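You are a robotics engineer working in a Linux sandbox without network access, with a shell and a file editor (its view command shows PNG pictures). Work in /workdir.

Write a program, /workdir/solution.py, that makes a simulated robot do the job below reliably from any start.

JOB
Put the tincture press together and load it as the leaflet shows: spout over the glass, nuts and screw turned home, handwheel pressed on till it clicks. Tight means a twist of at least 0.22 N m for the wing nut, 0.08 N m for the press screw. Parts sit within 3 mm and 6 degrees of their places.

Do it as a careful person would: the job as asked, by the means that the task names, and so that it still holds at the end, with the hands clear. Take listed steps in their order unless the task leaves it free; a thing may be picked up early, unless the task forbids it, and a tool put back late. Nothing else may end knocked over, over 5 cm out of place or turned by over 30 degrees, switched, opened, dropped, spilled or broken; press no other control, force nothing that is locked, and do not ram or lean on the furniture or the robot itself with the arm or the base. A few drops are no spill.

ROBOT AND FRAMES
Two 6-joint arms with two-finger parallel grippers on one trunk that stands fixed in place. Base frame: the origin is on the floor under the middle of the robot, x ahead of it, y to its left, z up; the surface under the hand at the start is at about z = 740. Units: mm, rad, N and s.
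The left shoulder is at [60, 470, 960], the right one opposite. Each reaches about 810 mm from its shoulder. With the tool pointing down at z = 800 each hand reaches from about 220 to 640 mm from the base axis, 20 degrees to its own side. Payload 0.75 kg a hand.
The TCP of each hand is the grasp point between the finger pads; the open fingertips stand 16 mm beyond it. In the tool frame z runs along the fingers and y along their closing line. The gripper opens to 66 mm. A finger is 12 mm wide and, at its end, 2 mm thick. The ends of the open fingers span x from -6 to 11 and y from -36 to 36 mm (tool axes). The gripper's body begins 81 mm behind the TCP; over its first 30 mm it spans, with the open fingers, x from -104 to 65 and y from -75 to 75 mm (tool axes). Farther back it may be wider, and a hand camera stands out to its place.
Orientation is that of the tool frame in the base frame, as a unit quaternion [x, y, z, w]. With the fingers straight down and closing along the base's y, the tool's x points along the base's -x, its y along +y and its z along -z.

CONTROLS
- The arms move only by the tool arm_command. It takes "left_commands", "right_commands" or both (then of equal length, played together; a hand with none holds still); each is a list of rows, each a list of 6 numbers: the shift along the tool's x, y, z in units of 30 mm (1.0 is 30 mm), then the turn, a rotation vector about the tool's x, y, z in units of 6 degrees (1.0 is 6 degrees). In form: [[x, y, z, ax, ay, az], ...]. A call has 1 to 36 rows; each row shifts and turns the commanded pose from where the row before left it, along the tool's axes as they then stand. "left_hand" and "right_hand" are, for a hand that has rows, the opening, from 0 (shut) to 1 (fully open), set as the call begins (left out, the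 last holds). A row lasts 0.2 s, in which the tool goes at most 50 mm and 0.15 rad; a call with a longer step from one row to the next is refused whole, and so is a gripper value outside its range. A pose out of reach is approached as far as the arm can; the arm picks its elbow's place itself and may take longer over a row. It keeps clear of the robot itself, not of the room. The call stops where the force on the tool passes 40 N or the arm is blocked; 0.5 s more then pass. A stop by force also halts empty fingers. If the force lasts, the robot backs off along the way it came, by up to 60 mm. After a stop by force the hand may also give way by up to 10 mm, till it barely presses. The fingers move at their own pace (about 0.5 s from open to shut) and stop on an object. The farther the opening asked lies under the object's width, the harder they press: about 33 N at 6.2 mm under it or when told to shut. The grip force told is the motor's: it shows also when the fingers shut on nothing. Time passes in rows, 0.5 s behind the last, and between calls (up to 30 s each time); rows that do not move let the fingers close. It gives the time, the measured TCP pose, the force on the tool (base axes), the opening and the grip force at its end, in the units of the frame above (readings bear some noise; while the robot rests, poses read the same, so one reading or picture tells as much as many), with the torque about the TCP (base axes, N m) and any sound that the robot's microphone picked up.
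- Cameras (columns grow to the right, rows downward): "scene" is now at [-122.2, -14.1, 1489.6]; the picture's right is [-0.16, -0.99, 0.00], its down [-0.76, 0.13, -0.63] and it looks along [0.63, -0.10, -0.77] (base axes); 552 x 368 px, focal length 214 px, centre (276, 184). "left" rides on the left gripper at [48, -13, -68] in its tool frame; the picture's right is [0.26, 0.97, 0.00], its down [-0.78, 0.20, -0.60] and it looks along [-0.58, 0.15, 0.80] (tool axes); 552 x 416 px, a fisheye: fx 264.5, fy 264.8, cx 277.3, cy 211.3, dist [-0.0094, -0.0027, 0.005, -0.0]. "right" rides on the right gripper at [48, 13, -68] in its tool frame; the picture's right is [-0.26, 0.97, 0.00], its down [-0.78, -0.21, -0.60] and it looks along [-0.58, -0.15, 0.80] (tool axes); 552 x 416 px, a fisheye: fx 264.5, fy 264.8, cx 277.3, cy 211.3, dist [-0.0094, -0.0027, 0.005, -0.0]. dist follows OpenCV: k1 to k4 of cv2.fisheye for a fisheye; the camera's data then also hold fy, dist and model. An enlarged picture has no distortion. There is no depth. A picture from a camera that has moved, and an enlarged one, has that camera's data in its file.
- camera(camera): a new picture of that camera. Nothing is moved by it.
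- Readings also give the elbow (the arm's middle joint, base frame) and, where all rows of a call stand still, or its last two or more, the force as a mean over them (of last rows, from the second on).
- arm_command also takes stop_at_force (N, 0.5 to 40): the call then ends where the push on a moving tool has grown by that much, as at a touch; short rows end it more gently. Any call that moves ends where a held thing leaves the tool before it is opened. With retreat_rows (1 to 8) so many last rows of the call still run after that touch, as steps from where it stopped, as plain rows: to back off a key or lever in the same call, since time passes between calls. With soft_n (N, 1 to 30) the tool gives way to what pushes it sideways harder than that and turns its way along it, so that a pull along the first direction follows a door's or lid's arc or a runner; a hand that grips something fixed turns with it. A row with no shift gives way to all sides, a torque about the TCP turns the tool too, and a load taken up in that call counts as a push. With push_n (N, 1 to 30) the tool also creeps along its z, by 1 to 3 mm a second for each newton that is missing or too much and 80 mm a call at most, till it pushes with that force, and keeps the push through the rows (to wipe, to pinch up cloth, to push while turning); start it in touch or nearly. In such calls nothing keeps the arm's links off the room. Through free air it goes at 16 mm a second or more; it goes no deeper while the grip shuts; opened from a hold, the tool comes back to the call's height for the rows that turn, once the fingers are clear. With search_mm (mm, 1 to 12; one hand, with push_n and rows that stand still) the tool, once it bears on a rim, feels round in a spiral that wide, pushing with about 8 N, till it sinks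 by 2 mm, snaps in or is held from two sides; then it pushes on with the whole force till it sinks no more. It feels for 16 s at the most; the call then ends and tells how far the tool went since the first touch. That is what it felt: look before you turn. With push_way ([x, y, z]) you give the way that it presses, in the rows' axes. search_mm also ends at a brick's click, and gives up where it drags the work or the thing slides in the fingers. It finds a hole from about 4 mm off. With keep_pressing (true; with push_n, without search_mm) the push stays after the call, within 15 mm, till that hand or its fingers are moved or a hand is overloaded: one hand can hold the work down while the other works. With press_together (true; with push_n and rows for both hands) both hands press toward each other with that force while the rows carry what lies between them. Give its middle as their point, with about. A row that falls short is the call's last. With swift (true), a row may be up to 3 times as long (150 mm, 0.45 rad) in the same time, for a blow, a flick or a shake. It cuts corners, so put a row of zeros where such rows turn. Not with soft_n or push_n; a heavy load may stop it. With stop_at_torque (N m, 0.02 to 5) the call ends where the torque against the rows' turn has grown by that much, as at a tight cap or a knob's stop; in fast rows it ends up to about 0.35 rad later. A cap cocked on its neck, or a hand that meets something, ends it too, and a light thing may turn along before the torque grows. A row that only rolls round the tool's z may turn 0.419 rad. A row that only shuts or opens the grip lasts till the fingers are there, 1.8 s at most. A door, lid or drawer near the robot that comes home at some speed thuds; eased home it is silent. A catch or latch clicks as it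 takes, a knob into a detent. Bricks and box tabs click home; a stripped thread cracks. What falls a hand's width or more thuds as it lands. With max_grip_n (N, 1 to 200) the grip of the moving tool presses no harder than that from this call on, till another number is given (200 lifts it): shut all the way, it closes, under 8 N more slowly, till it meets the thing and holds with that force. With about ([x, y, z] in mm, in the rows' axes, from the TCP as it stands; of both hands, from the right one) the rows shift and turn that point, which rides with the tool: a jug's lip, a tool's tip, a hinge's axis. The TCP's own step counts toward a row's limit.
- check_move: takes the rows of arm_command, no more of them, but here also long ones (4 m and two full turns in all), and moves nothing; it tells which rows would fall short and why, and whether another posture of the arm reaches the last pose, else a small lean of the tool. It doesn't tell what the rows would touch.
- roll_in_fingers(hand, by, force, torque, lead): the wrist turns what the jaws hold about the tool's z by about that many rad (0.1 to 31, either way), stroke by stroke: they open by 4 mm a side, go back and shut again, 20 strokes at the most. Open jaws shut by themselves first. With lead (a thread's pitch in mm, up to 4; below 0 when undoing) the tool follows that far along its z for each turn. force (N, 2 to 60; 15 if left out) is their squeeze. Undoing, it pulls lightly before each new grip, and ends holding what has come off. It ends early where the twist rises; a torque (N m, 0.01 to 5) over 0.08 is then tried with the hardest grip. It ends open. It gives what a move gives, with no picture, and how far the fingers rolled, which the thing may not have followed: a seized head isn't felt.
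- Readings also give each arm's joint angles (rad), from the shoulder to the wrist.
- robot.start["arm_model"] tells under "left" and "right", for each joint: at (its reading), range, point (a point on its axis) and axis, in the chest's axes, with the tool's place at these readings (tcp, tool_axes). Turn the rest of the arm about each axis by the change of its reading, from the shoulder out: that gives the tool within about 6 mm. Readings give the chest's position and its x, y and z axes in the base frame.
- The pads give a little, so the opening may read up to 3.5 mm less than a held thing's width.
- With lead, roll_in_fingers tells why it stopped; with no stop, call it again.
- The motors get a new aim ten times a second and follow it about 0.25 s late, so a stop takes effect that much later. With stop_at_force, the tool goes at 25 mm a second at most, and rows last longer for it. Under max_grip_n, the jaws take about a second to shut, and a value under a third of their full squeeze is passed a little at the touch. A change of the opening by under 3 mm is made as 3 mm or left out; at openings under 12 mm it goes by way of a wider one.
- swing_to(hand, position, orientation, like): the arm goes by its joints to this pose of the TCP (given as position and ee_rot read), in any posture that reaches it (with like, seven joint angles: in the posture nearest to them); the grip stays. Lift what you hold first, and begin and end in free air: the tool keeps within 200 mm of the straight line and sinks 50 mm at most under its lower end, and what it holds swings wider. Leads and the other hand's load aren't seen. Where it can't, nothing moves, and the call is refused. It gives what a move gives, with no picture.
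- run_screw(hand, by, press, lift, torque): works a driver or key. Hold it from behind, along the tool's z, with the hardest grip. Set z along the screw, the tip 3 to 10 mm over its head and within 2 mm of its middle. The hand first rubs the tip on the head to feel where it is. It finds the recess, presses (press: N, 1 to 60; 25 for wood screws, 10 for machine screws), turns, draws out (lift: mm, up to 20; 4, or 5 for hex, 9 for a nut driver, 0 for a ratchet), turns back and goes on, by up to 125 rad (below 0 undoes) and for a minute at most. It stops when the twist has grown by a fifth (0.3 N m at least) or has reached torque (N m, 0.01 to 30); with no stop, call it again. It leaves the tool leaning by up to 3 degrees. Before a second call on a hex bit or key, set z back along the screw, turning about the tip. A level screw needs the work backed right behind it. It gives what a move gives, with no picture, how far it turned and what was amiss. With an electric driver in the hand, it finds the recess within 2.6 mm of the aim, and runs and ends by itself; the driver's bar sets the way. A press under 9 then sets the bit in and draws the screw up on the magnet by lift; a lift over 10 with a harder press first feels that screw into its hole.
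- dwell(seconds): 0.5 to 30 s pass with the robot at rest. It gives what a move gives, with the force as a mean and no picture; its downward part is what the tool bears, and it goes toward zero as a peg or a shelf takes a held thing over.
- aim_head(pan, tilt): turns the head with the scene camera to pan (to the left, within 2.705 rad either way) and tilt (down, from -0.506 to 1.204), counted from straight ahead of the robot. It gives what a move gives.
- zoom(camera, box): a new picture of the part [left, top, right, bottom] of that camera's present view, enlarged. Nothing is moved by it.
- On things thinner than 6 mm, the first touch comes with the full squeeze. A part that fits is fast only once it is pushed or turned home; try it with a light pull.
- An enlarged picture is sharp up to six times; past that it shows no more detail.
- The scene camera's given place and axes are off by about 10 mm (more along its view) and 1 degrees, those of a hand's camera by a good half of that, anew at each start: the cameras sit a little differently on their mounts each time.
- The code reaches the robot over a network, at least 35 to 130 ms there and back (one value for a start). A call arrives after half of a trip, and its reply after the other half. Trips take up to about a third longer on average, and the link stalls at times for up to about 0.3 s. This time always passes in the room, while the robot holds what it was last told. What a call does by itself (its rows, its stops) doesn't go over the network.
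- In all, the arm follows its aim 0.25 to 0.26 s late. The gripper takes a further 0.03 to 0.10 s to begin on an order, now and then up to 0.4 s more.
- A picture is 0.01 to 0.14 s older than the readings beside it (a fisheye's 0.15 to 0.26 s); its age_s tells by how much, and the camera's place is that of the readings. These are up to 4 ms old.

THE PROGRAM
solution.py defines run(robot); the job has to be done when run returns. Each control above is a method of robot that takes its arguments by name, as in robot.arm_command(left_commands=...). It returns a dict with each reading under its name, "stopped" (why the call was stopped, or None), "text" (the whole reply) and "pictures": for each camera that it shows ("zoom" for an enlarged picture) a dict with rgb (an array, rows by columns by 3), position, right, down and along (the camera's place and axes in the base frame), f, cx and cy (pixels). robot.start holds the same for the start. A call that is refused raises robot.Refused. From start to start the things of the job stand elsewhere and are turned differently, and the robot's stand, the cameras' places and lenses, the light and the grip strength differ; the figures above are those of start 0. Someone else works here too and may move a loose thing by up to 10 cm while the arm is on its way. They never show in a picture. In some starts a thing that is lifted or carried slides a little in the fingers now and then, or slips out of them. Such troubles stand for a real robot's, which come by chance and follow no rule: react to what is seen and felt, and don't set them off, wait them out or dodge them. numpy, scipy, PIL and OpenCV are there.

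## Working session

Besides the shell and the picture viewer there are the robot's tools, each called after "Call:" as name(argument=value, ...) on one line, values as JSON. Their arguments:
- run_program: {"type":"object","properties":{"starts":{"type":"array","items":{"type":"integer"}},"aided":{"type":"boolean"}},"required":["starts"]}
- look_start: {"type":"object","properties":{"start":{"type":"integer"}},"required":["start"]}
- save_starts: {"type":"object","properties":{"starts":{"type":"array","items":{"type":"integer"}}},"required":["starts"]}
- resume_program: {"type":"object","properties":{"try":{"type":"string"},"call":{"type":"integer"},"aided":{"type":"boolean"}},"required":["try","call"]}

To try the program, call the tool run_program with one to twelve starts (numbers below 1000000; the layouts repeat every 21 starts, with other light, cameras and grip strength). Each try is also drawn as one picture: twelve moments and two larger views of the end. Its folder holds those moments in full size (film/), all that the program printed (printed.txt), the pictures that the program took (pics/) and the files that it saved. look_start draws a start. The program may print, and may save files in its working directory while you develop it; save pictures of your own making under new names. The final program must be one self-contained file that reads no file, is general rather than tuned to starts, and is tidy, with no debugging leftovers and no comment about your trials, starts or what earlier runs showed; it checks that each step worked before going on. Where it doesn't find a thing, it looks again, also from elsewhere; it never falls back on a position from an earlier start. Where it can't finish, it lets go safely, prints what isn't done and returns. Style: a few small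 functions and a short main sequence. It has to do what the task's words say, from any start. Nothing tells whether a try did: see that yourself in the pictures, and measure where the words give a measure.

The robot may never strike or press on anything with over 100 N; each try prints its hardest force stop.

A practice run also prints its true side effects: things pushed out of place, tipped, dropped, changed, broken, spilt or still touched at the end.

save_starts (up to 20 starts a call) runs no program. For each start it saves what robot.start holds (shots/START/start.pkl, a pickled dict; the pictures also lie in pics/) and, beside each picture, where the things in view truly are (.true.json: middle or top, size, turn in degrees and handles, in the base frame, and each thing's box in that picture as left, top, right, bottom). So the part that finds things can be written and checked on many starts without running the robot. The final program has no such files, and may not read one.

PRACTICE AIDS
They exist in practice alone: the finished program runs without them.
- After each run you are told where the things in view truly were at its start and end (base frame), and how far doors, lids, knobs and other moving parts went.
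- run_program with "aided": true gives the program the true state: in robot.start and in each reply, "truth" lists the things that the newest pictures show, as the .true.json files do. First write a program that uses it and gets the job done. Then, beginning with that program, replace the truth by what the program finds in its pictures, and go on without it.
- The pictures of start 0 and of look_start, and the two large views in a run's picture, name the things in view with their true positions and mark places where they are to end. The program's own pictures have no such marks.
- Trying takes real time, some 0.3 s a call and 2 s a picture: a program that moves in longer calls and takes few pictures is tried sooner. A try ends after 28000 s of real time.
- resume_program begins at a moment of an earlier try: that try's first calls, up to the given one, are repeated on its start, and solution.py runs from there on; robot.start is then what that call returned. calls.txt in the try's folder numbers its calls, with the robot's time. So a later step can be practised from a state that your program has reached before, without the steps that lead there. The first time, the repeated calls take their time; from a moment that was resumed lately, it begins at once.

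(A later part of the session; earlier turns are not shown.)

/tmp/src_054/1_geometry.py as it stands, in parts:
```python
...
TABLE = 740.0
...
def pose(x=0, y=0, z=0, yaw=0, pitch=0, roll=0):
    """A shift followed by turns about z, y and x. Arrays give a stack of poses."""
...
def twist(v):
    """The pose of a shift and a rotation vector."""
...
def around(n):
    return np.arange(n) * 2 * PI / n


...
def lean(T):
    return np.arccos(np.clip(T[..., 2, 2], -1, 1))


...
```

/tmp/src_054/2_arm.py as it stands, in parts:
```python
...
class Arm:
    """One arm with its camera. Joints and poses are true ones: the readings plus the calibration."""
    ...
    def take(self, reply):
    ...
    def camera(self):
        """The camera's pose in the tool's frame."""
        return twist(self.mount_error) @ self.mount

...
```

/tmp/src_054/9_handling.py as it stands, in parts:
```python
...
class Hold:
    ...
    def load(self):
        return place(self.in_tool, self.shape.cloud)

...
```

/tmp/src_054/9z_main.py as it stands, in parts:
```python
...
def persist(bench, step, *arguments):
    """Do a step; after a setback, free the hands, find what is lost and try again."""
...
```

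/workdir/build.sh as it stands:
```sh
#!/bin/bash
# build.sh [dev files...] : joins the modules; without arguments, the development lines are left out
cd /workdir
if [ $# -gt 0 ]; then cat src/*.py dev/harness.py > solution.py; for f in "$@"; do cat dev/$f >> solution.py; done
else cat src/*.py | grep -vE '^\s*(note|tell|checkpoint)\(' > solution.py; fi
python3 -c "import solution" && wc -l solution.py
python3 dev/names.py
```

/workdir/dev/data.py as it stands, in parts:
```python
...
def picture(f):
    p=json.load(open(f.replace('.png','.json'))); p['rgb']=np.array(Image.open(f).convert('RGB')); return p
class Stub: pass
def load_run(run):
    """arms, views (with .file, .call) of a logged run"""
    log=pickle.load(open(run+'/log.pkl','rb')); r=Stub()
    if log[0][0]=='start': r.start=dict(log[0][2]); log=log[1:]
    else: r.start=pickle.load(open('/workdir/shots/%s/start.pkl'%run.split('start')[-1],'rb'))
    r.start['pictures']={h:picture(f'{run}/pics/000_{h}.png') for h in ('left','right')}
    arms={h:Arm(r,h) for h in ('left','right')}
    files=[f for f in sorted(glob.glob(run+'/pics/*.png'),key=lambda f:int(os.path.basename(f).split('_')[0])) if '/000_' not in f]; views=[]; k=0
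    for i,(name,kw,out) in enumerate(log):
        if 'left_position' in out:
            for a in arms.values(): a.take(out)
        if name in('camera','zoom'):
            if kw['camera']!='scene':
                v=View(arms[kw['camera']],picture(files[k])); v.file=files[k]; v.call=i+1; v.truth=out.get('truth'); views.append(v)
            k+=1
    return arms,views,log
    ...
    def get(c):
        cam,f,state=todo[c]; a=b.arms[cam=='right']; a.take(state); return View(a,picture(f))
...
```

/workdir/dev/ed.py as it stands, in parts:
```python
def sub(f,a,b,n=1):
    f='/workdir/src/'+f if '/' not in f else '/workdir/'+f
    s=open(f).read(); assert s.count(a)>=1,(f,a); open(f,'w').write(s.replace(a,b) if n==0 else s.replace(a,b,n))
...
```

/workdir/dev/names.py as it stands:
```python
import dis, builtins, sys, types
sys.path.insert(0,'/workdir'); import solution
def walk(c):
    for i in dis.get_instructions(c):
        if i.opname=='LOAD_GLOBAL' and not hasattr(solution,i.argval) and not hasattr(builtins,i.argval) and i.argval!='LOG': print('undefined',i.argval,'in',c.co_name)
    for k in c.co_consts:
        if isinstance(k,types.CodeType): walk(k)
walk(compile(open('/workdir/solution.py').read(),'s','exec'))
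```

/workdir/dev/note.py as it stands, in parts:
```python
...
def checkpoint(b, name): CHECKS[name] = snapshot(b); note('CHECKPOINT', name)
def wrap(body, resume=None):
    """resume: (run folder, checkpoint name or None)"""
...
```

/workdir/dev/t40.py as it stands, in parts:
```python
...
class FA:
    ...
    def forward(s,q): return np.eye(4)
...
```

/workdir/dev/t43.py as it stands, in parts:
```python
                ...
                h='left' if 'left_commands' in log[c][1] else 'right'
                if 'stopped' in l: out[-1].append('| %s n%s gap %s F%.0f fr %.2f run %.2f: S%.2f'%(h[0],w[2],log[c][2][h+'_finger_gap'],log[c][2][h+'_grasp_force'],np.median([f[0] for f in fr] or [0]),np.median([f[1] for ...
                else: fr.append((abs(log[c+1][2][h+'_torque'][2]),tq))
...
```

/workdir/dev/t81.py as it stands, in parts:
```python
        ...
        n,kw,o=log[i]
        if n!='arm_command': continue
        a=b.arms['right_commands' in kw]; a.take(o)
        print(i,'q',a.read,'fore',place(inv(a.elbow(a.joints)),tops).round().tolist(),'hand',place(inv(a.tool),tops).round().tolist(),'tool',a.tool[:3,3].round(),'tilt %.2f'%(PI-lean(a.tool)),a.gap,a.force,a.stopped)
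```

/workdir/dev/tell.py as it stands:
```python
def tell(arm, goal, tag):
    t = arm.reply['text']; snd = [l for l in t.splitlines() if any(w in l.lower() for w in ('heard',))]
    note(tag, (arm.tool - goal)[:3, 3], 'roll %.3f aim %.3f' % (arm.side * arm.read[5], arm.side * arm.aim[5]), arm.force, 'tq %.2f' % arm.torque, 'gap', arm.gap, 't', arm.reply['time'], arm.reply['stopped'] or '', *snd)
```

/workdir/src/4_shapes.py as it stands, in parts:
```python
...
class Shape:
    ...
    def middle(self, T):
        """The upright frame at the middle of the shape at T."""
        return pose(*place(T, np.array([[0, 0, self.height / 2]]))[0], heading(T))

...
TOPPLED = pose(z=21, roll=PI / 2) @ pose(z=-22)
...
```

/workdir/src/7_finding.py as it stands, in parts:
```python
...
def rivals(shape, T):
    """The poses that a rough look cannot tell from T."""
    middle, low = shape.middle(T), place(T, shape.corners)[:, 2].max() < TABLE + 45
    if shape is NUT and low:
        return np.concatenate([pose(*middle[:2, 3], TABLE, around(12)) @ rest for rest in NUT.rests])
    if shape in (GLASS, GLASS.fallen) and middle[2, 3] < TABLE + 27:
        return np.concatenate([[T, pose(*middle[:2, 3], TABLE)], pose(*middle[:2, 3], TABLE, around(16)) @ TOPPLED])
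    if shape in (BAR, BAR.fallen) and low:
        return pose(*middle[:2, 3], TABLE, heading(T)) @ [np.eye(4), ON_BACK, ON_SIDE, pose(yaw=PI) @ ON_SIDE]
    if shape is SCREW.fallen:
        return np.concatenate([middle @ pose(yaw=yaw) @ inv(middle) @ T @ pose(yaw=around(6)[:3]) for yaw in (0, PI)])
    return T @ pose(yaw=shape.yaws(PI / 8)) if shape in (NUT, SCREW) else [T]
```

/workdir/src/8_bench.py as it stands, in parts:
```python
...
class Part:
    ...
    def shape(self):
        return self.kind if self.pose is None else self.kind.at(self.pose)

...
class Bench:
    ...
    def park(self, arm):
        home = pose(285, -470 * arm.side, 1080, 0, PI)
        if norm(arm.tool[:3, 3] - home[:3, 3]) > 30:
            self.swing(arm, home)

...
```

```bash
cd /workdir; cat dev/harness.py; cat > dev/fresh.py <<'E'

def part_run(b):
    persist(b, survey); checkpoint(b, 'surveyed'); persist(b, bring_base_near)
    checkpoint(b, 'step2'); persist(b, mount, b.parts[0])
    for arm in b.arms: b.park(arm)
def run(robot):
    robot.start.setdefault('pictures', {})
    for h in ('left', 'right'): robot.start['pictures'][h] = robot.camera(camera=h)['pictures'][h]
    wrap(part_run)(robot)
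E
./build.sh note.py tell.py fresh.py
cat > dev/t41.py <<'E'
from data import *
import S,re
# how near loaded swings come to the table's front edge
for run in sorted(glob.glob('/workdir/runs/053_*')):
    log=pickle.load(open(run+'/log.pkl','rb')); r=Stub(); r.start=dict(log[0][2]); r.start['pictures']={h:picture(f'{run}/pics/000_{h}.png') for h in ('left','right')}
    arms={h:Arm(r,h) for h in ('left','right')}; out_=[]; n=0
    for i,(name,kw,out) in enumerate(log[1:]):
        if name=='arm_command':
            for h,a in arms.items():
                rows=kw.get(h+'_commands')
                if rows is not None and len(rows)>8 and a.gap<60 and a.reply[h+'_grasp_force']>3:
                    T=a.forward(a.read); P=[T[:3,3]]
                    for row in np.array(rows)*np.repeat([30,np.radians(6)],3): T=T@twist(row); P.append(T[:3,3])
                    P=np.array(P)
                    if norm(P[-1]-P[0])>40:
                        n+=1; dev=min(P[0,0],P[-1,0])-P[:,0].min()
                        if P[:,0].min()<240 or dev>30: out_.append('%d:g%d x%d..%d min%d z%d'%(i+1,a.gap,P[0,0],P[-1,0],P[:,0].min(),P[:,2].max()-740))
        if 'left_position' in out:
            for a in arms.values(): a.take(out)
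    print(run[-3:],n,*out_,sep=' | ',flush=True)
E
cd dev; (timeout 300 python3 t41.py > t41.txt 2>&1 &)
```

```text
# ================================================================ development harness
import pickle, time, os, sys, resource
from PIL import Image
np.set_printoptions(precision=2, suppress=True, linewidth=220)
class Logged:
    def __init__(s, robot):
        s.r = robot; s.start = robot.start; s.Refused = robot.Refused; s.log = [('start', {}, s.slim(robot.start))]; s.truth = {}; s.note(robot.start)
    def slim(s, out):
        return {k: (v if k != 'pictures' else {c: {a: b for a, b in p.items() if a != 'rgb'} for c, p in v.items()}) for k, v in out.items()}
    def note(s, out):
        for t in out.get('truth') or []: s.truth[t['name']] = t
    def __getattr__(s, name):
        def call(**kw):
            out = getattr(s.r, name)(**kw); s.log.append((name, kw, s.slim(out))); s.note(out); return out
        return call
    def save(s): pickle.dump(s.log, open('log.pkl', 'wb'))
2088 solution.py
```

Call:
resume_program(try="054_start292", call=283)

```text
start 292: the program ran to its end; ended at 1378 s after 167 calls; force stops 0; side effects: none; picture: runs/055_start292/film.png
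truly, at the start (base frame, mm): tincture press base middle [512.0, 3.0, 844.0], turned 105.0 degrees; dram glass middle [395.0, -157.0, 762.0], turned -101.0 degrees; spouted drip pan middle [576.0, 232.0, 749.0], turned -98.0 degrees; grooved drain disc middle [326.0, -64.0, 745.0], turned 109.0 degrees; perforated sleeve middle [402.0, 402.0, 772.0], turned 156.0 degrees; muslin herb bundle middle [584.0, 440.0, 760.0], turned 60.0 degrees; black press plate middle [318.0, -251.0, 757.0], turned 125.0 degrees; green crossbar middle [598.0, -156.0, 751.0], turned 4.0 degrees; wing nut middle [534.0, -233.0, 748.0], turned -34.0 degrees; wing nut middle [381.0, -334.0, 748.0], turned -53.0 degrees; press screw middle [421.0, -258.0, 803.0], turned -88.0 degrees; red handwheel middle [399.0, -413.0, 750.0], turned -9.0 degrees; press screw holder middle [421.0, -258.0, 760.0], turned -88.0 degrees
truly, at the end (base frame, mm): tincture press base middle [371.0, 44.0, 844.0], turned 88.0 degrees; dram glass middle [429.0, 41.0, 770.0], turned -27.0 degrees; spouted drip pan middle [576.0, 232.0, 749.0], turned -98.0 degrees; grooved drain disc middle [314.0, -145.0, 745.0], turned 114.0 degrees; perforated sleeve middle [402.0, 402.0, 772.0], turned 156.0 degrees; muslin herb bundle middle [584.0, 440.0, 760.0], turned 60.0 degrees; black press plate middle [318.0, -251.0, 757.0], turned 125.0 degrees; green crossbar middle [598.0, -156.0, 751.0], turned 4.0 degrees; wing nut middle [395.0, 291.0, 751.0], turned -35.0 degrees; wing nut middle [525.0, -257.0, 751.0], turned -77.0 degrees; press screw middle [421.0, -258.0, 803.0], turned -88.0 degrees; red handwheel middle [399.0, -413.0, 750.0], turned -9.0 degrees; press screw holder middle [421.0, -258.0, 760.0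], turned -88.0 degrees
real 293 2 setbacks 301 MB
```

```bash
cd /workdir; grep -nE "glass|SETBACK|holder" runs/055_start292/notes.txt | cut -c1-190; cat dev/t41.txt
```

```text
4:45 measure holder right 0.77 [ 0.5  0.2  0.6  0.  -0.   2.7] 
5:45 measure holder right 0.77 [ 0.  0.  0.  0. -0. -0.] 
18:62 measure glass right 0.75 [-13.8  -0.5  20.5  67.4  73.1  72.4] [75.3 74.7 43.3 42.7 42.7]
19:62 measure glass right 0.75 [-0.   0.2 -0.   0.2  0.  -0. ] 
22:66 measure holder right 0.79 [-1.   0.1 -0.7  0.  -0.   0.1] 
23:66 measure holder right 0.79 [-0. -0.  0.  0.  0.  0.] 
32:88 plan glass right [ 410.2 -154.6] goal [526.  -54.  744.2] cost 25+20+33 tilt 0.56
33:91 measure glass right 0.71 [-2.4 -0.8  1.1 -0.8 -0.3 -0. ] 
34:93 measure glass right 0.71 [ 0.1 -0.1 -0.2 -0.   0.  -0. ] 
36:97 hand glass 0.79 gap 39.7 [ 1.7  0.2 -3.5  0.5  0.1  0.2]
37:100 hand glass 0.82 gap 39.4 [ 0.1  0.1 -3.6  0.3  2.   0. ]
38:107 measure glass right 0.52 [  0.8   0.6  -4.8  -1.2  18.7 178.2] [43.4 25.  24.7 24.7 24. ]
39:107 SETBACK the glass is not where it was 
40:114 measure glass right 0.64 [ 0.1  8.4 -4.4 -0.3  0.  -0. ] [59.  13.3 12.7 12.7 12.7]
41:114 measure glass right 0.67 [-0.  -0.5 -0.1 -0.7  0.  -0. ] 
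44:129 SITS glass [142.2   2.6  10.4   0. ] -6.6
45:129 plan glass right [526.2 -61.7] goal [426.8  44.1 748. ] cost 8+29+0 tilt 0.30
46:132 measure glass right 0.23 [ 1.8  0.9 -2.  -0.1  0.2 -0. ] 
47:132 SETBACK the glass is not where it was 
48:139 measure glass right 0.65 [ -0.   -7.7  -0.1   0.   16.4 178.4] [58.5 18.  18.  17.3 17.3]
49:139 measure glass right 0.65 [ 0.  0.  0.  0. -0.  0.] 
50:139 SITS glass [139.7   4.1   0.2   0. ] -8.1
51:139 plan glass right [526.1 -54.1] goal [426.8  44.1 748. ] cost 8+29+0 tilt 0.40
52:142 measure glass right 0.71 [ 0.1 -0.2 -0.9  0.3 -0.7 -0. ] 
53:145 measure glass right 0.62 [-0.   0.  -0.6  0.1 -0.1 -0. ] 
55:149 hand glass 0.77 gap 40.8 [-0.3 -0.1  0.5  0.6  1.  -0. ]
56:149 CHECKPOINT glass held
57:151 hand glass 0.60 gap 40.8 [-0.8 -0.3  1.4  0.9  0.5  0. ]
60:157 hand glass 0.62 gap 40.8 [-0.3 -0.1  0.5  0.9  1.2  0.3]
65:164 measure glass right 0.82 [-0.6 -0.7  0.9  0.3 -0.3 -0. ] 
66:164 SITS glass [ 0.7 -0.7  0.6  0. ] -0.7
67:164 SITS glass [ 0.7 -0.7  0.6  0. ] -0.7
68:164 CHECKPOINT glass on
272 | 41
274 | 32 | 352:g54 x232..321 min232 z181 | 374:g22 x228..231 min228 z98 | 376:g22 x228..323 min228 z269
276 | 32 | 152:g10 x200..201 min200 z83 | 154:g10 x198..310 min197 z346 | 289:g3 x490..230 min230 z198
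279 | 40 | 177:g10 x231..237 min231 z71 | 179:g10 x232..384 min232 z62 | 217:g38 x201..206 min201 z75 | 233:g38 x206..211 min206 z72 | 316:g38 x208..205 min205 z70 | 318:g38 x204..319 min204 z141 | 743:g38 x350..229 min229 z246
283 | 38 | 452:g22 x222..227 min222 z88 | 454:g22 x224..419 min224 z174 | 934:g56 x216..220 min216 z84 | 936:g56 x217..420 min217 z282
284 | 33 | 388:g53 x227..229 min227 z96 | 390:g53 x226..363 min225 z279
286 | 34
287 | 28
288 | 37
290 | 37
```

```bash
cd /workdir/dev; python3 - <<'E'
from ed import *
sub('7_finding.py','''        return np.concatenate([[T, pose(*middle[:2, 3], TABLE)], pose(*middle[:2, 3], TABLE, around(16)) @ TOPPLED])''',
'''        standing = T if lean(T) < 0.1 else pose(*middle[:2, 3], TABLE)
        return [standing, *pose(*middle[:2, 3], TABLE, around(16)) @ TOPPLED]''')
E
cat > svy.py <<'E'

def only_survey(b):
    persist(b, survey)
    print(*['%s %d %d%s' % (p.shape.name, *p.pose[:2, 3], ' LOST' * p.lost) for p in b.everything], sep='; ')
run = wrap(only_survey)
E
cd ..; ./build.sh note.py tell.py svy.py
```

```text
2085 solution.py
```

Call:
run_program(starts=[307,303,299,286])

```text
start 307: the program ran to its end; ended at 312 s after 80 calls; force stops 0; side effects: none; picture: runs/056_start307/film.png
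truly, at the start (base frame, mm): tincture press base middle [483.0, 137.0, 844.0], turned -100.0 degrees; dram glass middle [469.0, 499.0, 762.0], turned -10.0 degrees; spouted drip pan middle [612.0, 413.0, 749.0], turned -40.0 degrees; grooved drain disc middle [328.0, 273.0, 745.0], turned -14.0 degrees; perforated sleeve middle [401.0, 398.0, 772.0], turned -161.0 degrees; muslin herb bundle middle [445.0, 303.0, 760.0], turned -157.0 degrees; black press plate middle [419.0, -231.0, 757.0], turned -18.0 degrees; green crossbar middle [645.0, 116.0, 751.0], turned -91.0 degrees; wing nut middle [388.0, -33.0, 748.0], turned -151.0 degrees; wing nut middle [529.0, -9.0, 748.0], turned -17.0 degrees; press screw middle [567.0, -89.0, 803.0], turned -72.0 degrees; red handwheel middle [452.0, -117.0, 750.0], turned -119.0 degrees; press screw holder middle [567.0, -89.0, 760.0], turned -72.0 degrees
truly, at the end (base frame, mm): tincture press base middle [483.0, 137.0, 844.0], turned -100.0 degrees; dram glass middle [469.0, 499.0, 762.0], turned -10.0 degrees; spouted drip pan middle [612.0, 413.0, 749.0], turned -40.0 degrees; grooved drain disc middle [328.0, 273.0, 745.0], turned -14.0 degrees; perforated sleeve middle [401.0, 398.0, 772.0], turned -161.0 degrees; muslin herb bundle middle [445.0, 303.0, 760.0], turned -157.0 degrees; black press plate middle [419.0, -231.0, 757.0], turned -18.0 degrees; green crossbar middle [645.0, 116.0, 751.0], turned -91.0 degrees; wing nut middle [388.0, -33.0, 748.0], turned -151.0 degrees; wing nut middle [529.0, -9.0, 748.0], turned -17.0 degrees; press screw middle [567.0, -89.0, 803.0], turned -72.0 degrees; red handwheel middle [452.0, -117.0, 750.0], turned -119.0 degrees; press screw holder middle [567.0, -89.0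, 760.0], turned -72.0 degrees
base 477 137; holder 560 -88; glass 461 501; pan 617 428; disc 321 271; sleeve 394 398; bundle 438 302; plate 411 -230; crossbar 640 118; wing nut 386 -42; wing nut 526 1; press screw 561 -88; handwheel 444 -116
real 286 0 setbacks 266 MB

start 303: the program ran to its end; ended at 292 s after 74 calls; force stops 0; side effects: none; picture: runs/056_start303/film.png
truly, at the start (base frame, mm): tincture press base middle [499.0, -51.0, 844.0], turned -75.0 degrees; dram glass middle [280.0, 159.0, 762.0], turned -58.0 degrees; spouted drip pan middle [576.0, 169.0, 749.0], turned -120.0 degrees; grooved drain disc middle [442.0, 123.0, 745.0], turned -77.0 degrees; perforated sleeve middle [541.0, 401.0, 772.0], turned -66.0 degrees; muslin herb bundle middle [334.0, 407.0, 760.0], turned 115.0 degrees; black press plate middle [306.0, 42.0, 757.0], turned 62.0 degrees; green crossbar middle [553.0, -329.0, 751.0], turned -170.0 degrees; wing nut middle [315.0, -153.0, 748.0], turned -22.0 degrees; wing nut middle [467.0, -239.0, 748.0], turned 73.0 degrees; press screw middle [554.0, -241.0, 803.0], turned -77.0 degrees; red handwheel middle [409.0, -419.0, 750.0], turned -27.0 degrees; press screw holder middle [554.0, -241.0, 760.0], turned -77.0 degrees
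truly, at the end (base frame, mm): tincture press base middle [499.0, -51.0, 844.0], turned -75.0 degrees; dram glass middle [280.0, 159.0, 762.0], turned -58.0 degrees; spouted drip pan middle [576.0, 169.0, 749.0], turned -120.0 degrees; grooved drain disc middle [442.0, 123.0, 745.0], turned -77.0 degrees; perforated sleeve middle [541.0, 401.0, 772.0], turned -66.0 degrees; muslin herb bundle middle [334.0, 407.0, 760.0], turned 115.0 degrees; black press plate middle [306.0, 42.0, 757.0], turned 62.0 degrees; green crossbar middle [553.0, -329.0, 751.0], turned -170.0 degrees; wing nut middle [315.0, -153.0, 748.0], turned -22.0 degrees; wing nut middle [467.0, -239.0, 748.0], turned 73.0 degrees; press screw middle [554.0, -241.0, 803.0], turned -77.0 degrees; red handwheel middle [409.0, -419.0, 750.0], turned -27.0 degrees; press screw holder middle [554.0, -241.0, 760.0], turned -77.0 degrees
base 497 -50; holder 553 -239; glass 279 160; pan 589 159; disc 441 122; sleeve 541 401; bundle 334 406; plate 307 42; crossbar 553 -327; wing nut 455 -234; wing nut 317 -143; press screw 552 -240; handwheel 409 -418
real 275 0 setbacks 271 MB

start 299: the program ran to its end; ended at 280 s after 75 calls; force stops 0; side effects: none; picture: runs/056_start299/film.png
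truly, at the start (base frame, mm): tincture press base middle [492.0, -82.0, 844.0], turned -77.0 degrees; dram glass middle [316.0, 395.0, 762.0], turned 29.0 degrees; spouted drip pan middle [337.0, 113.0, 749.0], turned -80.0 degrees; grooved drain disc middle [275.0, 274.0, 745.0], turned 174.0 degrees; perforated sleeve middle [480.0, 206.0, 772.0], turned -7.0 degrees; muslin herb bundle middle [364.0, 242.0, 760.0], turned 175.0 degrees; black press plate middle [286.0, -30.0, 757.0], turned 11.0 degrees; green crossbar middle [323.0, -304.0, 751.0], turned 84.0 degrees; wing nut middle [310.0, -128.0, 748.0], turned 33.0 degrees; wing nut middle [297.0, -501.0, 748.0], turned 45.0 degrees; press screw middle [595.0, -303.0, 803.0], turned -126.0 degrees; red handwheel middle [250.0, -351.0, 750.0], turned -93.0 degrees; press screw holder middle [595.0, -303.0, 760.0], turned -126.0 degrees
truly, at the end (base frame, mm): tincture press base middle [492.0, -82.0, 844.0], turned -77.0 degrees; dram glass middle [316.0, 395.0, 762.0], turned 29.0 degrees; spouted drip pan middle [337.0, 113.0, 749.0], turned -80.0 degrees; grooved drain disc middle [275.0, 274.0, 745.0], turned 174.0 degrees; perforated sleeve middle [480.0, 206.0, 772.0], turned -7.0 degrees; muslin herb bundle middle [364.0, 242.0, 760.0], turned 175.0 degrees; black press plate middle [286.0, -30.0, 757.0], turned 11.0 degrees; green crossbar middle [323.0, -304.0, 751.0], turned 84.0 degrees; wing nut middle [310.0, -128.0, 748.0], turned 33.0 degrees; wing nut middle [297.0, -501.0, 748.0], turned 45.0 degrees; press screw middle [595.0, -303.0, 803.0], turned -126.0 degrees; red handwheel middle [250.0, -351.0, 750.0], turned -93.0 degrees; press screw holder middle [595.0, -303.0, 760.0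], turned -126.0 degrees
base 491 -77; holder 596 -293; glass 308 397; pan 350 119; disc 269 276; sleeve 476 210; bundle 358 245; plate 285 -25; crossbar 324 -299; wing nut 295 -487; wing nut 303 -114; press screw 598 -293; handwheel 254 -353
real 278 0 setbacks 265 MB

start 286: the program ran to its end; ended at 288 s after 76 calls; force stops 0; side effects: none; picture: runs/056_start286/film.png
truly, at the start (base frame, mm): tincture press base middle [483.0, 137.0, 844.0], turned -100.0 degrees; dram glass middle [469.0, 499.0, 762.0], turned -10.0 degrees; spouted drip pan middle [612.0, 412.0, 749.0], turned -40.0 degrees; grooved drain disc middle [328.0, 272.0, 745.0], turned -14.0 degrees; perforated sleeve middle [401.0, 398.0, 772.0], turned -161.0 degrees; muslin herb bundle middle [445.0, 303.0, 760.0], turned -157.0 degrees; black press plate middle [419.0, -231.0, 757.0], turned -18.0 degrees; green crossbar middle [645.0, 116.0, 751.0], turned -91.0 degrees; wing nut middle [388.0, -33.0, 748.0], turned -151.0 degrees; wing nut middle [529.0, -9.0, 748.0], turned -17.0 degrees; press screw middle [567.0, -89.0, 803.0], turned -72.0 degrees; red handwheel middle [452.0, -117.0, 750.0], turned -119.0 degrees; press screw holder middle [567.0, -89.0, 760.0], turned -72.0 degrees
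truly, at the end (base frame, mm): tincture press base middle [483.0, 137.0, 844.0], turned -100.0 degrees; dram glass middle [469.0, 499.0, 762.0], turned -10.0 degrees; spouted drip pan middle [612.0, 412.0, 749.0], turned -40.0 degrees; grooved drain disc middle [328.0, 272.0, 745.0], turned -14.0 degrees; perforated sleeve middle [401.0, 398.0, 772.0], turned -161.0 degrees; muslin herb bundle middle [445.0, 303.0, 760.0], turned -157.0 degrees; black press plate middle [419.0, -231.0, 757.0], turned -18.0 degrees; green crossbar middle [645.0, 116.0, 751.0], turned -91.0 degrees; wing nut middle [388.0, -33.0, 748.0], turned -151.0 degrees; wing nut middle [529.0, -9.0, 748.0], turned -17.0 degrees; press screw middle [567.0, -89.0, 803.0], turned -72.0 degrees; red handwheel middle [452.0, -117.0, 750.0], turned -119.0 degrees; press screw holder middle [567.0, -89.0, 760.0], turned -72.0 degrees
base 478 139; holder 561 -88; glass 461 500; pan 614 430; disc 321 273; sleeve 393 398; bundle 437 303; plate 411 -229; crossbar 640 120; wing nut 387 -40; wing nut 528 4; press screw 563 -88; handwheel 445 -115
real 277 0 setbacks 261 MB
```

```bash
cd /workdir; ./build.sh; awk 'length>120' solution.py; python3 -m pyflakes solution.py 2>/dev/null | head; diff /tmp/final_054.py solution.py; cp solution.py /tmp/final_057.py; rm -rf /tmp/src_057; cp -r src /tmp/src_057
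```

```text
1990 solution.py
412a413,416
>     def at(self, T):
>         """The shape as it stands or lies at T."""
>         return self.fallen if self.fallen and lean(T) > 0.5 else self
> 
475a480,484
> TOPPLED = pose(z=21, roll=PI / 2) @ pose(z=-22)
> GLASS.fallen = replace(
>     GLASS, support=0.45, rests=(TOPPLED,), leans=(np.eye(4), *pose(z=4.2, roll=[-0.2, 0.2])),
>     grasps=GLASS.grasps + grasps(0, 21, around(2) + PI / 2, 5, 42, 62, (0, 0.3, 0.55, 0.7, 0.85), inv(TOPPLED),
>                                  firm=False))
895a905,912
> def shows_band(view, T):
>     """Whether the red band under the rim shows along the upper side of the glass lying at T."""
>     band = place(T, circle(21, 39.5, n=40))
>     X = place(inv(view.pose), band[band[:, 2] > band[:, 2].mean() + 10])
>     red, green, blue = sample(view.rgb, view.project(X)[None])[0].T
>     return np.sum((red > 1.7 * green) & (blue > 0.75 * green)) > max(view.arm.clear(view, X, view.gap).sum() / 2, 4)
> 
> 
932a950,952
>     if shape in (GLASS, GLASS.fallen) and middle[2, 3] < TABLE + 27:
>         standing = T if lean(T) < 0.1 else pose(*middle[:2, 3], TABLE)
>         return [standing, *pose(*middle[:2, 3], TABLE, around(16)) @ TOPPLED]
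957,958c977
<         toppled = self.kind.fallen and self.pose is not None and lean(self.pose) > 0.5
<         return self.kind.fallen if toppled else self.kind
---
>         return self.kind if self.pose is None else self.kind.at(self.pose)
1120a1140,1141
>         if part.kind is GLASS and len(starts) > 1:
>             return lean(T) < 0.5 or shows_band(view, T)
1137c1158
<     needed = shape.support
---
>     needed = part.kind.at(T).support
1224c1245,1249
<         guess = next(guesses(views, part.shape, bench.things(part)), None)
---
>         if part is bench.holder:    # its pine is much like the herbs, so only its outline tells which is which
>             places = guesses(views, HOLDER, bench.things(part), count=3)
>             guess = next((part.pose for T in places if inspect(bench, part, T)), None)
>         else:
>             guess = next(guesses(views, part.shape, bench.things(part)), None)
```

Call:
run_program(starts=[311,312,313,314,315,316,317,318,319,320])

```text
start 311: the program ran to its end; ended at 2324 s after 955 calls; force stops 0; side effects: none; picture: runs/057_start311/film.png
truly, at the start (base frame, mm): tincture press base middle [512.0, 28.0, 844.0], turned -43.0 degrees; dram glass middle [419.0, 375.0, 762.0], turned -108.0 degrees; spouted drip pan middle [582.0, 295.0, 749.0], turned 77.0 degrees; grooved drain disc middle [433.0, 225.0, 745.0], turned 151.0 degrees; perforated sleeve middle [274.0, 60.0, 772.0], turned 69.0 degrees; muslin herb bundle middle [289.0, 220.0, 760.0], turned -14.0 degrees; black press plate middle [308.0, -64.0, 757.0], turned -156.0 degrees; green crossbar middle [555.0, -178.0, 751.0], turned -4.0 degrees; wing nut middle [307.0, -233.0, 748.0], turned 133.0 degrees; wing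 nut middle [294.0, -147.0, 748.0], turned 72.0 degrees; press screw middle [407.0, -190.0, 803.0], turned -107.0 degrees; red handwheel middle [323.0, -337.0, 750.0], turned 105.0 degrees; press screw holder middle [407.0, -190.0, 760.0], turned -107.0 degrees
truly, at the end (base frame, mm): tincture press base middle [336.0, 56.0, 844.0], turned -16.0 degrees; dram glass middle [320.0, 1.0, 770.0], turned -49.0 degrees; spouted drip pan middle [337.0, 64.0, 805.0], turned -17.0 degrees; grooved drain disc middle [342.0, 81.0, 805.0], turned -135.0 degrees; perforated sleeve middle [342.0, 81.0, 832.0], turned -18.0 degrees; black press plate middle [342.0, 81.0, 867.0], turned -98.0 degrees; green crossbar middle [343.0, 81.0, 926.0], turned 164.0 degrees; wing nut middle [271.0, 102.0, 942.0], turned 135.0 degrees; wing nut middle [415.0, 60.0, 942.0], turned 46.0 degrees; press screw middle [343.0, 81.0, 934.0], turned -166.0 degrees; red handwheel middle [343.0, 81.0, 990.0], turned -76.0 degrees; press screw holder middle [406.0, -189.0, 760.0], turned -107.0 degrees

start 312: the program ran to its end; ended at 2526 s after 1000 calls; force stops 0; side effects: none; picture: runs/057_start312/film.png
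truly, at the start (base frame, mm): tincture press base middle [487.0, 47.0, 844.0], turned 92.0 degrees; dram glass middle [403.0, 426.0, 762.0], turned -176.0 degrees; spouted drip pan middle [480.0, 264.0, 749.0], turned -20.0 degrees; grooved drain disc middle [315.0, 274.0, 745.0], turned 12.0 degrees; perforated sleeve middle [307.0, 161.0, 772.0], turned -162.0 degrees; muslin herb bundle middle [253.0, 383.0, 760.0], turned -13.0 degrees; black press plate middle [273.0, -138.0, 757.0], turned -50.0 degrees; green crossbar middle [439.0, -107.0, 751.0], turned 6.0 degrees; wing nut middle [294.0, 39.0, 748.0], turned -136.0 degrees; wing nut middle [434.0, -411.0, 748.0], turned 42.0 degrees; press screw middle [519.0, -239.0, 803.0], turned -87.0 degrees; red handwheel middle [322.0, -255.0, 750.0], turned -4.0 degrees; press screw holder middle [519.0, -239.0, 760.0], turned -87.0 degrees
truly, at the end (base frame, mm): tincture press base middle [337.0, -57.0, 844.0], turned 108.0 degrees; dram glass middle [392.0, -38.0, 770.0], turned 175.0 degrees; spouted drip pan middle [328.0, -58.0, 805.0], turned 110.0 degrees; grooved drain disc middle [312.0, -64.0, 805.0], turned -163.0 degrees; perforated sleeve middle [311.0, -65.0, 832.0], turned 130.0 degrees; muslin herb bundle middle [310.0, -66.0, 830.0], turned 97.0 degrees; black press plate middle [312.0, -65.0, 867.0], turned -46.0 degrees; green crossbar middle [312.0, -66.0, 926.0], turned -72.0 degrees; wing nut middle [289.0, 6.0, 942.0], turned 18.0 degrees; wing nut middle [336.0, -136.0, 942.0], turned -31.0 degrees; press screw middle [312.0, -66.0, 934.0], turned -71.0 degrees; red handwheel middle [312.0, -66.0, 990.0], turned -71.0 degrees

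start 313: the program ran to its end; ended at 2118 s after 860 calls; force stops 0; side effects: none; picture: runs/057_start313/film.png
truly, at the start (base frame, mm): tincture press base middle [512.0, 3.0, 844.0], turned 105.0 degrees; dram glass middle [395.0, -157.0, 762.0], turned -101.0 degrees; spouted drip pan middle [576.0, 231.0, 749.0], turned -98.0 degrees; grooved drain disc middle [326.0, -64.0, 745.0], turned 109.0 degrees; perforated sleeve middle [402.0, 402.0, 772.0], turned 156.0 degrees; muslin herb bundle middle [585.0, 440.0, 760.0], turned 60.0 degrees; black press plate middle [318.0, -251.0, 757.0], turned 125.0 degrees; green crossbar middle [598.0, -157.0, 751.0], turned 4.0 degrees; wing nut middle [534.0, -233.0, 748.0], turned -34.0 degrees; wing nut middle [381.0, -334.0, 748.0], turned -53.0 degrees; press screw middle [421.0, -258.0, 803.0], turned -88.0 degrees; red handwheel middle [399.0, -413.0, 750.0], turned -9.0 degrees; press screw holder middle [421.0, -258.0, 760.0], turned -88.0 degrees
truly, at the end (base frame, mm): tincture press base middle [373.0, 46.0, 844.0], turned 88.0 degrees; dram glass middle [431.0, 43.0, 770.0], turned -43.0 degrees; spouted drip pan middle [364.0, 47.0, 805.0], turned 89.0 degrees; perforated sleeve middle [346.0, 48.0, 832.0], turned 126.0 degrees; black press plate middle [346.0, 47.0, 867.0], turned -162.0 degrees; green crossbar middle [347.0, 47.0, 926.0], turned 88.0 degrees; wing nut middle [344.0, -28.0, 942.0], turned -122.0 degrees; wing nut middle [350.0, 122.0, 942.0], turned 118.0 degrees; press screw middle [347.0, 47.0, 934.0], turned 43.0 degrees; red handwheel middle [347.0, 47.0, 990.0], turned 133.0 degrees; press screw holder middle [420.0, -258.0, 760.0], turned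 -88.0 degrees

start 314: the program ran to its end; ended at 2492 s after 1002 calls; force stops 0; side effects: none; picture: runs/057_start314/film.png
truly, at the start (base frame, mm): tincture press base middle [473.0, -6.0, 844.0], turned -98.0 degrees; dram glass middle [255.0, 137.0, 762.0], turned -172.0 degrees; spouted drip pan middle [502.0, 213.0, 749.0], turned -62.0 degrees; grooved drain disc middle [294.0, -2.0, 745.0], turned -179.0 degrees; perforated sleeve middle [512.0, 400.0, 772.0], turned -33.0 degrees; muslin herb bundle middle [345.0, 303.0, 760.0], turned 146.0 degrees; black press plate middle [284.0, -114.0, 757.0], turned 104.0 degrees; green crossbar middle [669.0, -153.0, 751.0], turned 72.0 degrees; wing nut middle [418.0, -231.0, 748.0], turned 90.0 degrees; wing nut middle [305.0, -308.0, 748.0], turned -59.0 degrees; press screw middle [484.0, -228.0, 803.0], turned -100.0 degrees; red handwheel middle [385.0, -416.0, 750.0], turned -92.0 degrees; press screw holder middle [484.0, -228.0, 760.0], turned -100.0 degrees
truly, at the end (base frame, mm): tincture press base middle [349.0, -108.0, 844.0], turned -19.0 degrees; dram glass middle [329.0, -162.0, 770.0], turned 93.0 degrees; spouted drip pan middle [352.0, -100.0, 805.0], turned -20.0 degrees; grooved drain disc middle [358.0, -84.0, 805.0], turned -94.0 degrees; perforated sleeve middle [357.0, -84.0, 832.0], turned -2.0 degrees; muslin herb bundle middle [356.0, -85.0, 830.0], turned 141.0 degrees; black press plate middle [358.0, -83.0, 867.0], turned -96.0 degrees; green crossbar middle [357.0, -83.0, 926.0], turned -20.0 degrees; wing nut middle [429.0, -109.0, 942.0], turned 118.0 degrees; wing nut middle [287.0, -59.0, 942.0], turned -125.0 degrees; press screw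 middle [357.0, -83.0, 934.0], turned 162.0 degrees; red handwheel middle [357.0, -83.0, 990.0], turned 73.0 degrees; press screw holder middle [483.0, -229.0, 760.0], turned -100.0 degrees

start 315: the program ran to its end; ended at 2652 s after 1038 calls; force stops 0; side effects: none; picture: runs/057_start315/film.png
truly, at the start (base frame, mm): tincture press base middle [608.0, -79.0, 844.0], turned 93.0 degrees; dram glass middle [322.0, 360.0, 762.0], turned 3.0 degrees; spouted drip pan middle [405.0, 95.0, 749.0], turned 114.0 degrees; grooved drain disc middle [266.0, 125.0, 745.0], turned -76.0 degrees; perforated sleeve middle [325.0, 261.0, 772.0], turned -2.0 degrees; muslin herb bundle middle [412.0, 358.0, 760.0], turned -26.0 degrees; black press plate middle [373.0, -337.0, 757.0], turned -75.0 degrees; green crossbar middle [332.0, -155.0, 751.0], turned 94.0 degrees; wing nut middle [377.0, -9.0, 748.0], turned -178.0 degrees; wing nut middle [438.0, -98.0, 748.0], turned -107.0 degrees; press screw middle [468.0, -268.0, 803.0], turned -73.0 degrees; red handwheel middle [234.0, -338.0, 750.0], turned -23.0 degrees; press screw holder middle [468.0, -268.0, 760.0], turned -73.0 degrees
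truly, at the end (base frame, mm): tincture press base middle [351.0, -59.0, 844.0], turned 82.0 degrees; dram glass middle [409.0, -67.0, 770.0], turned -110.0 degrees; spouted drip pan middle [343.0, -58.0, 805.0], turned 81.0 degrees; grooved drain disc middle [326.0, -55.0, 805.0], turned 66.0 degrees; perforated sleeve middle [326.0, -54.0, 832.0], turned 36.0 degrees; black press plate middle [325.0, -53.0, 867.0], turned 9.0 degrees; green crossbar middle [325.0, -55.0, 926.0], turned 82.0 degrees; wing nut middle [336.0, 19.0, 942.0], turned -83.0 degrees; wing nut middle [315.0, -130.0, 942.0], turned 97.0 degrees; press screw middle [325.0, -55.0, 934.0], turned 38.0 degrees; red handwheel middle [325.0, -55.0, 990.0], turned -144.0 degrees; press screw holder middle [467.0, -268.0, 760.0], turned -73.0 degrees

start 316: the program ran to its end; ended at 2141 s after 872 calls; force stops 0; side effects: none; picture: runs/057_start316/film.png
truly, at the start (base frame, mm): tincture press base middle [414.0, 46.0, 844.0], turned 14.0 degrees; dram glass middle [250.0, 37.0, 762.0], turned 69.0 degrees; spouted drip pan middle [472.0, 264.0, 749.0], turned 76.0 degrees; grooved drain disc middle [254.0, 373.0, 745.0], turned 108.0 degrees; perforated sleeve middle [469.0, 432.0, 772.0], turned -27.0 degrees; muslin herb bundle middle [236.0, 159.0, 760.0], turned -46.0 degrees; black press plate middle [233.0, -46.0, 757.0], turned 90.0 degrees; green crossbar middle [416.0, -110.0, 751.0], turned -3.0 degrees; wing nut middle [422.0, -377.0, 748.0], turned -97.0 degrees; wing nut middle [356.0, -332.0, 748.0], turned -26.0 degrees; press screw middle [441.0, -221.0, 803.0], turned -105.0 degrees; red handwheel middle [263.0, -190.0, 750.0], turned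 160.0 degrees; press screw holder middle [441.0, -221.0, 760.0], turned -105.0 degrees; tincture press leaflet middle [693.0, 343.0, 873.0], turned -90.0 degrees
truly, at the end (base frame, mm): tincture press base middle [344.0, 66.0, 844.0], turned 46.0 degrees; dram glass middle [386.0, 25.0, 770.0], turned -18.0 degrees; spouted drip pan middle [337.0, 72.0, 805.0], turned 46.0 degrees; perforated sleeve middle [325.0, 84.0, 832.0], turned -40.0 degrees; black press plate middle [325.0, 84.0, 867.0], turned 91.0 degrees; green crossbar middle [325.0, 84.0, 926.0], turned 45.0 degrees; wing nut middle [273.0, 31.0, 942.0], turned 173.0 degrees; wing nut middle [378.0, 138.0, 942.0], turned 90.0 degrees; press screw middle [325.0, 84.0, 934.0], turned -28.0 degrees; red handwheel middle [325.0, 84.0, 990.0], turned 62.0 degrees; press screw holder middle [439.0, -222.0, 760.0], turned -105.0 degrees

start 317: the program ran to its end; ended at 2538 s after 1036 calls; force stops 0; side effects: none; picture: runs/057_start317/film.png
truly, at the start (base frame, mm): tincture press base middle [590.0, 25.0, 844.0], turned 105.0 degrees; dram glass middle [354.0, 24.0, 762.0], turned 57.0 degrees; spouted drip pan middle [617.0, 290.0, 749.0], turned -11.0 degrees; grooved drain disc middle [340.0, 332.0, 745.0], turned 64.0 degrees; perforated sleeve middle [432.0, 286.0, 772.0], turned -83.0 degrees; muslin herb bundle middle [395.0, 426.0, 760.0], turned -117.0 degrees; black press plate middle [405.0, 191.0, 757.0], turned -80.0 degrees; green crossbar middle [390.0, -330.0, 751.0], turned -150.0 degrees; wing nut middle [293.0, -157.0, 748.0], turned -3.0 degrees; wing nut middle [347.0, -123.0, 748.0], turned -81.0 degrees; press screw middle [596.0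, -153.0, 803.0], turned -124.0 degrees; red handwheel middle [435.0, -216.0, 750.0], turned 68.0 degrees; press screw holder middle [596.0, -153.0, 760.0], turned -124.0 degrees
truly, at the end (base frame, mm): tincture press base middle [368.0, 52.0, 844.0], turned 98.0 degrees; dram glass middle [425.0, 60.0, 770.0], turned -27.0 degrees; spouted drip pan middle [360.0, 51.0, 805.0], turned 98.0 degrees; grooved drain disc middle [342.0, 48.0, 805.0], turned 56.0 degrees; perforated sleeve middle [341.0, 48.0, 832.0], turned -44.0 degrees; black press plate middle [340.0, 49.0, 867.0], turned -43.0 degrees; green crossbar middle [343.0, 49.0, 926.0], turned 98.0 degrees; wing nut middle [332.0, 123.0, 942.0], turned -40.0 degrees; wing nut middle [352.0, -26.0, 942.0], turned -141.0 degrees; press screw middle [343.0, 49.0, 934.0], turned -97.0 degrees; red handwheel middle [343.0, 49.0, 990.0], turned -96.0 degrees

start 318: the program ran to its end; ended at 2291 s after 924 calls; force stops 0; side effects: none; picture: runs/057_start318/film.png
truly, at the start (base frame, mm): tincture press base middle [475.0, 36.0, 844.0], turned 133.0 degrees; dram glass middle [247.0, 43.0, 762.0], turned -98.0 degrees; spouted drip pan middle [429.0, 298.0, 749.0], turned -68.0 degrees; grooved drain disc middle [269.0, 328.0, 745.0], turned 70.0 degrees; perforated sleeve middle [299.0, 442.0, 772.0], turned 163.0 degrees; muslin herb bundle middle [247.0, 203.0, 760.0], turned -180.0 degrees; black press plate middle [468.0, -311.0, 757.0], turned 82.0 degrees; green crossbar middle [289.0, -197.0, 751.0], turned 55.0 degrees; wing nut middle [194.0, -68.0, 748.0], turned -166.0 degrees; wing nut middle [258.0, -23.0, 748.0], turned 40.0 degrees; press screw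 middle [418.0, -181.0, 803.0], turned -105.0 degrees; red handwheel middle [509.0, -179.0, 750.0], turned 115.0 degrees; press screw holder middle [418.0, -181.0, 760.0], turned -105.0 degrees
truly, at the end (base frame, mm): tincture press base middle [307.0, 49.0, 844.0], turned 90.0 degrees; dram glass middle [365.0, 50.0, 770.0], turned 141.0 degrees; spouted drip pan middle [300.0, 49.0, 805.0], turned 90.0 degrees; grooved drain disc middle [281.0, 49.0, 805.0], turned 100.0 degrees; perforated sleeve middle [280.0, 50.0, 832.0], turned 147.0 degrees; black press plate middle [280.0, 50.0, 867.0], turned -172.0 degrees; green crossbar middle [281.0, 50.0, 926.0], turned -90.0 degrees; wing nut middle [281.0, -26.0, 942.0], turned 153.0 degrees; wing nut middle [281.0, 124.0, 942.0], turned 133.0 degrees; press screw middle [281.0, 50.0, 934.0], turned -43.0 degrees; red handwheel middle [281.0, 50.0, 990.0], turned 47.0 degrees; tincture press leaflet middle [635.0, 410.0, 873.0], turned -90.0 degrees

start 319: the program ran to its end; ended at 996 s after 318 calls; force stops 0; side effects: none; picture: runs/057_start319/film.png
truly, at the start (base frame, mm): tincture press base middle [501.0, 42.0, 844.0], turned -81.0 degrees; dram glass middle [278.0, 266.0, 762.0], turned -155.0 degrees; spouted drip pan middle [492.0, 327.0, 749.0], turned -69.0 degrees; grooved drain disc middle [246.0, 131.0, 745.0], turned -15.0 degrees; perforated sleeve middle [262.0, 450.0, 772.0], turned 111.0 degrees; muslin herb bundle middle [457.0, 522.0, 760.0], turned 6.0 degrees; black press plate middle [333.0, -250.0, 757.0], turned -150.0 degrees; green crossbar middle [328.0, 85.0, 751.0], turned -97.0 degrees; wing nut middle [230.0, 16.0, 748.0], turned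 -93.0 degrees; wing nut middle [582.0, -121.0, 748.0], turned 70.0 degrees; press screw middle [481.0, -136.0, 803.0], turned -89.0 degrees; red handwheel middle [315.0, -153.0, 750.0], turned 15.0 degrees; press screw holder middle [481.0, -136.0, 760.0], turned -89.0 degrees
truly, at the end (base frame, mm): tincture press base middle [365.0, 14.0, 844.0], turned 45.0 degrees; dram glass middle [278.0, 266.0, 762.0], turned -155.0 degrees; spouted drip pan middle [492.0, 327.0, 749.0], turned -69.0 degrees; grooved drain disc middle [448.0, 425.0, 745.0], turned 94.0 degrees; perforated sleeve middle [262.0, 450.0, 772.0], turned 111.0 degrees; muslin herb bundle middle [457.0, 522.0, 760.0], turned 6.0 degrees; black press plate middle [333.0, -250.0, 757.0], turned -150.0 degrees; green crossbar middle [545.0, 232.0, 751.0], turned -9.0 degrees; wing nut middle [566.0, 421.0, 751.0], turned -7.0 degrees; wing nut middle [263.0, -221.0, 751.0], turned -165.0 degrees; press screw middle [451.0, -117.0, 803.0], turned -89.0 degrees; red handwheel middle [315.0, -153.0, 750.0], turned 15.0 degrees
Stopped: no hand can take the glass there. Not mounted: glass, pan, disc, sleeve, bundle, plate, crossbar, wing nut, wing nut, press screw, handwheel

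start 320: the program ran to its end; ended at 1976 s after 828 calls; force stops 0; side effects: none; picture: runs/057_start320/film.png
truly, at the start (base frame, mm): tincture press base middle [492.0, -82.0, 844.0], turned -77.0 degrees; dram glass middle [316.0, 395.0, 762.0], turned 29.0 degrees; spouted drip pan middle [337.0, 113.0, 749.0], turned -80.0 degrees; grooved drain disc middle [275.0, 274.0, 745.0], turned 174.0 degrees; perforated sleeve middle [480.0, 206.0, 772.0], turned -7.0 degrees; muslin herb bundle middle [364.0, 242.0, 760.0], turned 175.0 degrees; black press plate middle [286.0, -30.0, 757.0], turned 11.0 degrees; green crossbar middle [323.0, -304.0, 751.0], turned 84.0 degrees; wing nut middle [310.0, -128.0, 748.0], turned 33.0 degrees; wing nut middle [297.0, -501.0, 748.0], turned 45.0 degrees; press screw middle [595.0, -303.0, 803.0], turned -126.0 degrees; red handwheel middle [250.0, -351.0, 750.0], turned -93.0 degrees; press screw holder middle [595.0, -303.0, 760.0], turned -126.0 degrees
truly, at the end (base frame, mm): tincture press base middle [343.0, -130.0, 844.0], turned -5.0 degrees; dram glass middle [338.0, -187.0, 770.0], turned -34.0 degrees; spouted drip pan middle [342.0, -122.0, 805.0], turned -8.0 degrees; grooved drain disc middle [345.0, -104.0, 805.0], turned -151.0 degrees; perforated sleeve middle [344.0, -104.0, 832.0], turned -169.0 degrees; muslin herb bundle middle [342.0, -102.0, 830.0], turned -100.0 degrees; black press plate middle [345.0, -103.0, 867.0], turned 47.0 degrees; green crossbar middle [345.0, -104.0, 926.0], turned -5.0 degrees; wing nut middle [270.0, -98.0, 942.0], turned 72.0 degrees; wing nut middle [420.0, -110.0, 942.0], turned 102.0 degrees; press screw middle [345.0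, -104.0, 934.0], turned -18.0 degrees; red handwheel middle [345.0, -104.0, 990.0], turned 162.0 degrees
```

```bash
cd /workdir/dev; cat offs.py; head -2 end053.txt; O=a H=200 C=9 python3 fv.py 057_start319 200 318; tail -30 ../runs/057_start319/calls.txt
```

```text
import re,sys,numpy as np
np.set_printoptions(precision=1,suppress=True,linewidth=200)
SEAT={'glass':(0,-57.6),'pan':(0,26.8),'disc':(0,26.8),'sleeve':(0,26.8),'bundle':(0,26.8),'plate':(0,26.8),'bar':(0,26.8)}
def R(d): a=np.radians(d); return np.array([[np.cos(a),-np.sin(a)],[np.sin(a),np.cos(a)]])
rows={k:[] for k in SEAT}
for line in open(sys.argv[1]):
    w=line.split(); name=w[0]; d={}
    for item in ' '.join(w[1:]).split(';'):
        t=item.split(); d[t[0]]=np.array(t[1:],float)
    b=d['base']; out=[]
    for k,s in SEAT.items():
        if k in d:
            p=d[k][:2].copy()
            if k=='pan': p+=R(d[k][2])@[0,18]
            o=R(-b[2])@(p-b[:2])-s; rows[k].append(o); out.append('%s %5.1f %5.1f'%(k,*o))
        else: out.append(' '*(len(k)+12))
    print(name,' | '.join(out))
for k,v in rows.items(): v=np.array(v); print(k,len(v),'mean',v.mean(0),'sd',v.std(0),'max',np.hypot(*v.T).max().round(1))
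272 base 350 -107 -19; glass 330 -162; pan 354 -101 -19; disc 359 -84; sleeve 359 -84; bundle 358 -84; plate 358 -84; bar 359 -83
274 base 339 65 46; glass 381 25; pan 333 70 46; disc 321 82; sleeve 321 82; plate 321 82; bar 320 82
103 103 45
289 868.5 s zoom
290 875.1 s arm_command
291 875.2 s camera
292 905.2 s arm_command
293 906.6 s arm_command
294 907.8 s arm_command
295 909.9 s arm_command
296 911.1 s arm_command
297 919.6 s arm_command
298 921.0 s arm_command
299 922.1 s arm_command
300 924.1 s arm_command
301 925.2 s arm_command
302 933.6 s arm_command
303 934.8 s arm_command
304 943.1 s arm_command
305 944.3 s arm_command
306 952.3 s arm_command
307 953.4 s arm_command
308 961.2 s arm_command
309 962.4 s arm_command
310 968.6 s arm_command
311 969.7 s arm_command
312 975.7 s arm_command
313 976.9 s arm_command
314 982.5 s arm_command
315 983.8 s arm_command
316 990.0 s arm_command
317 991.2 s arm_command
318 995.6 s arm_command
```

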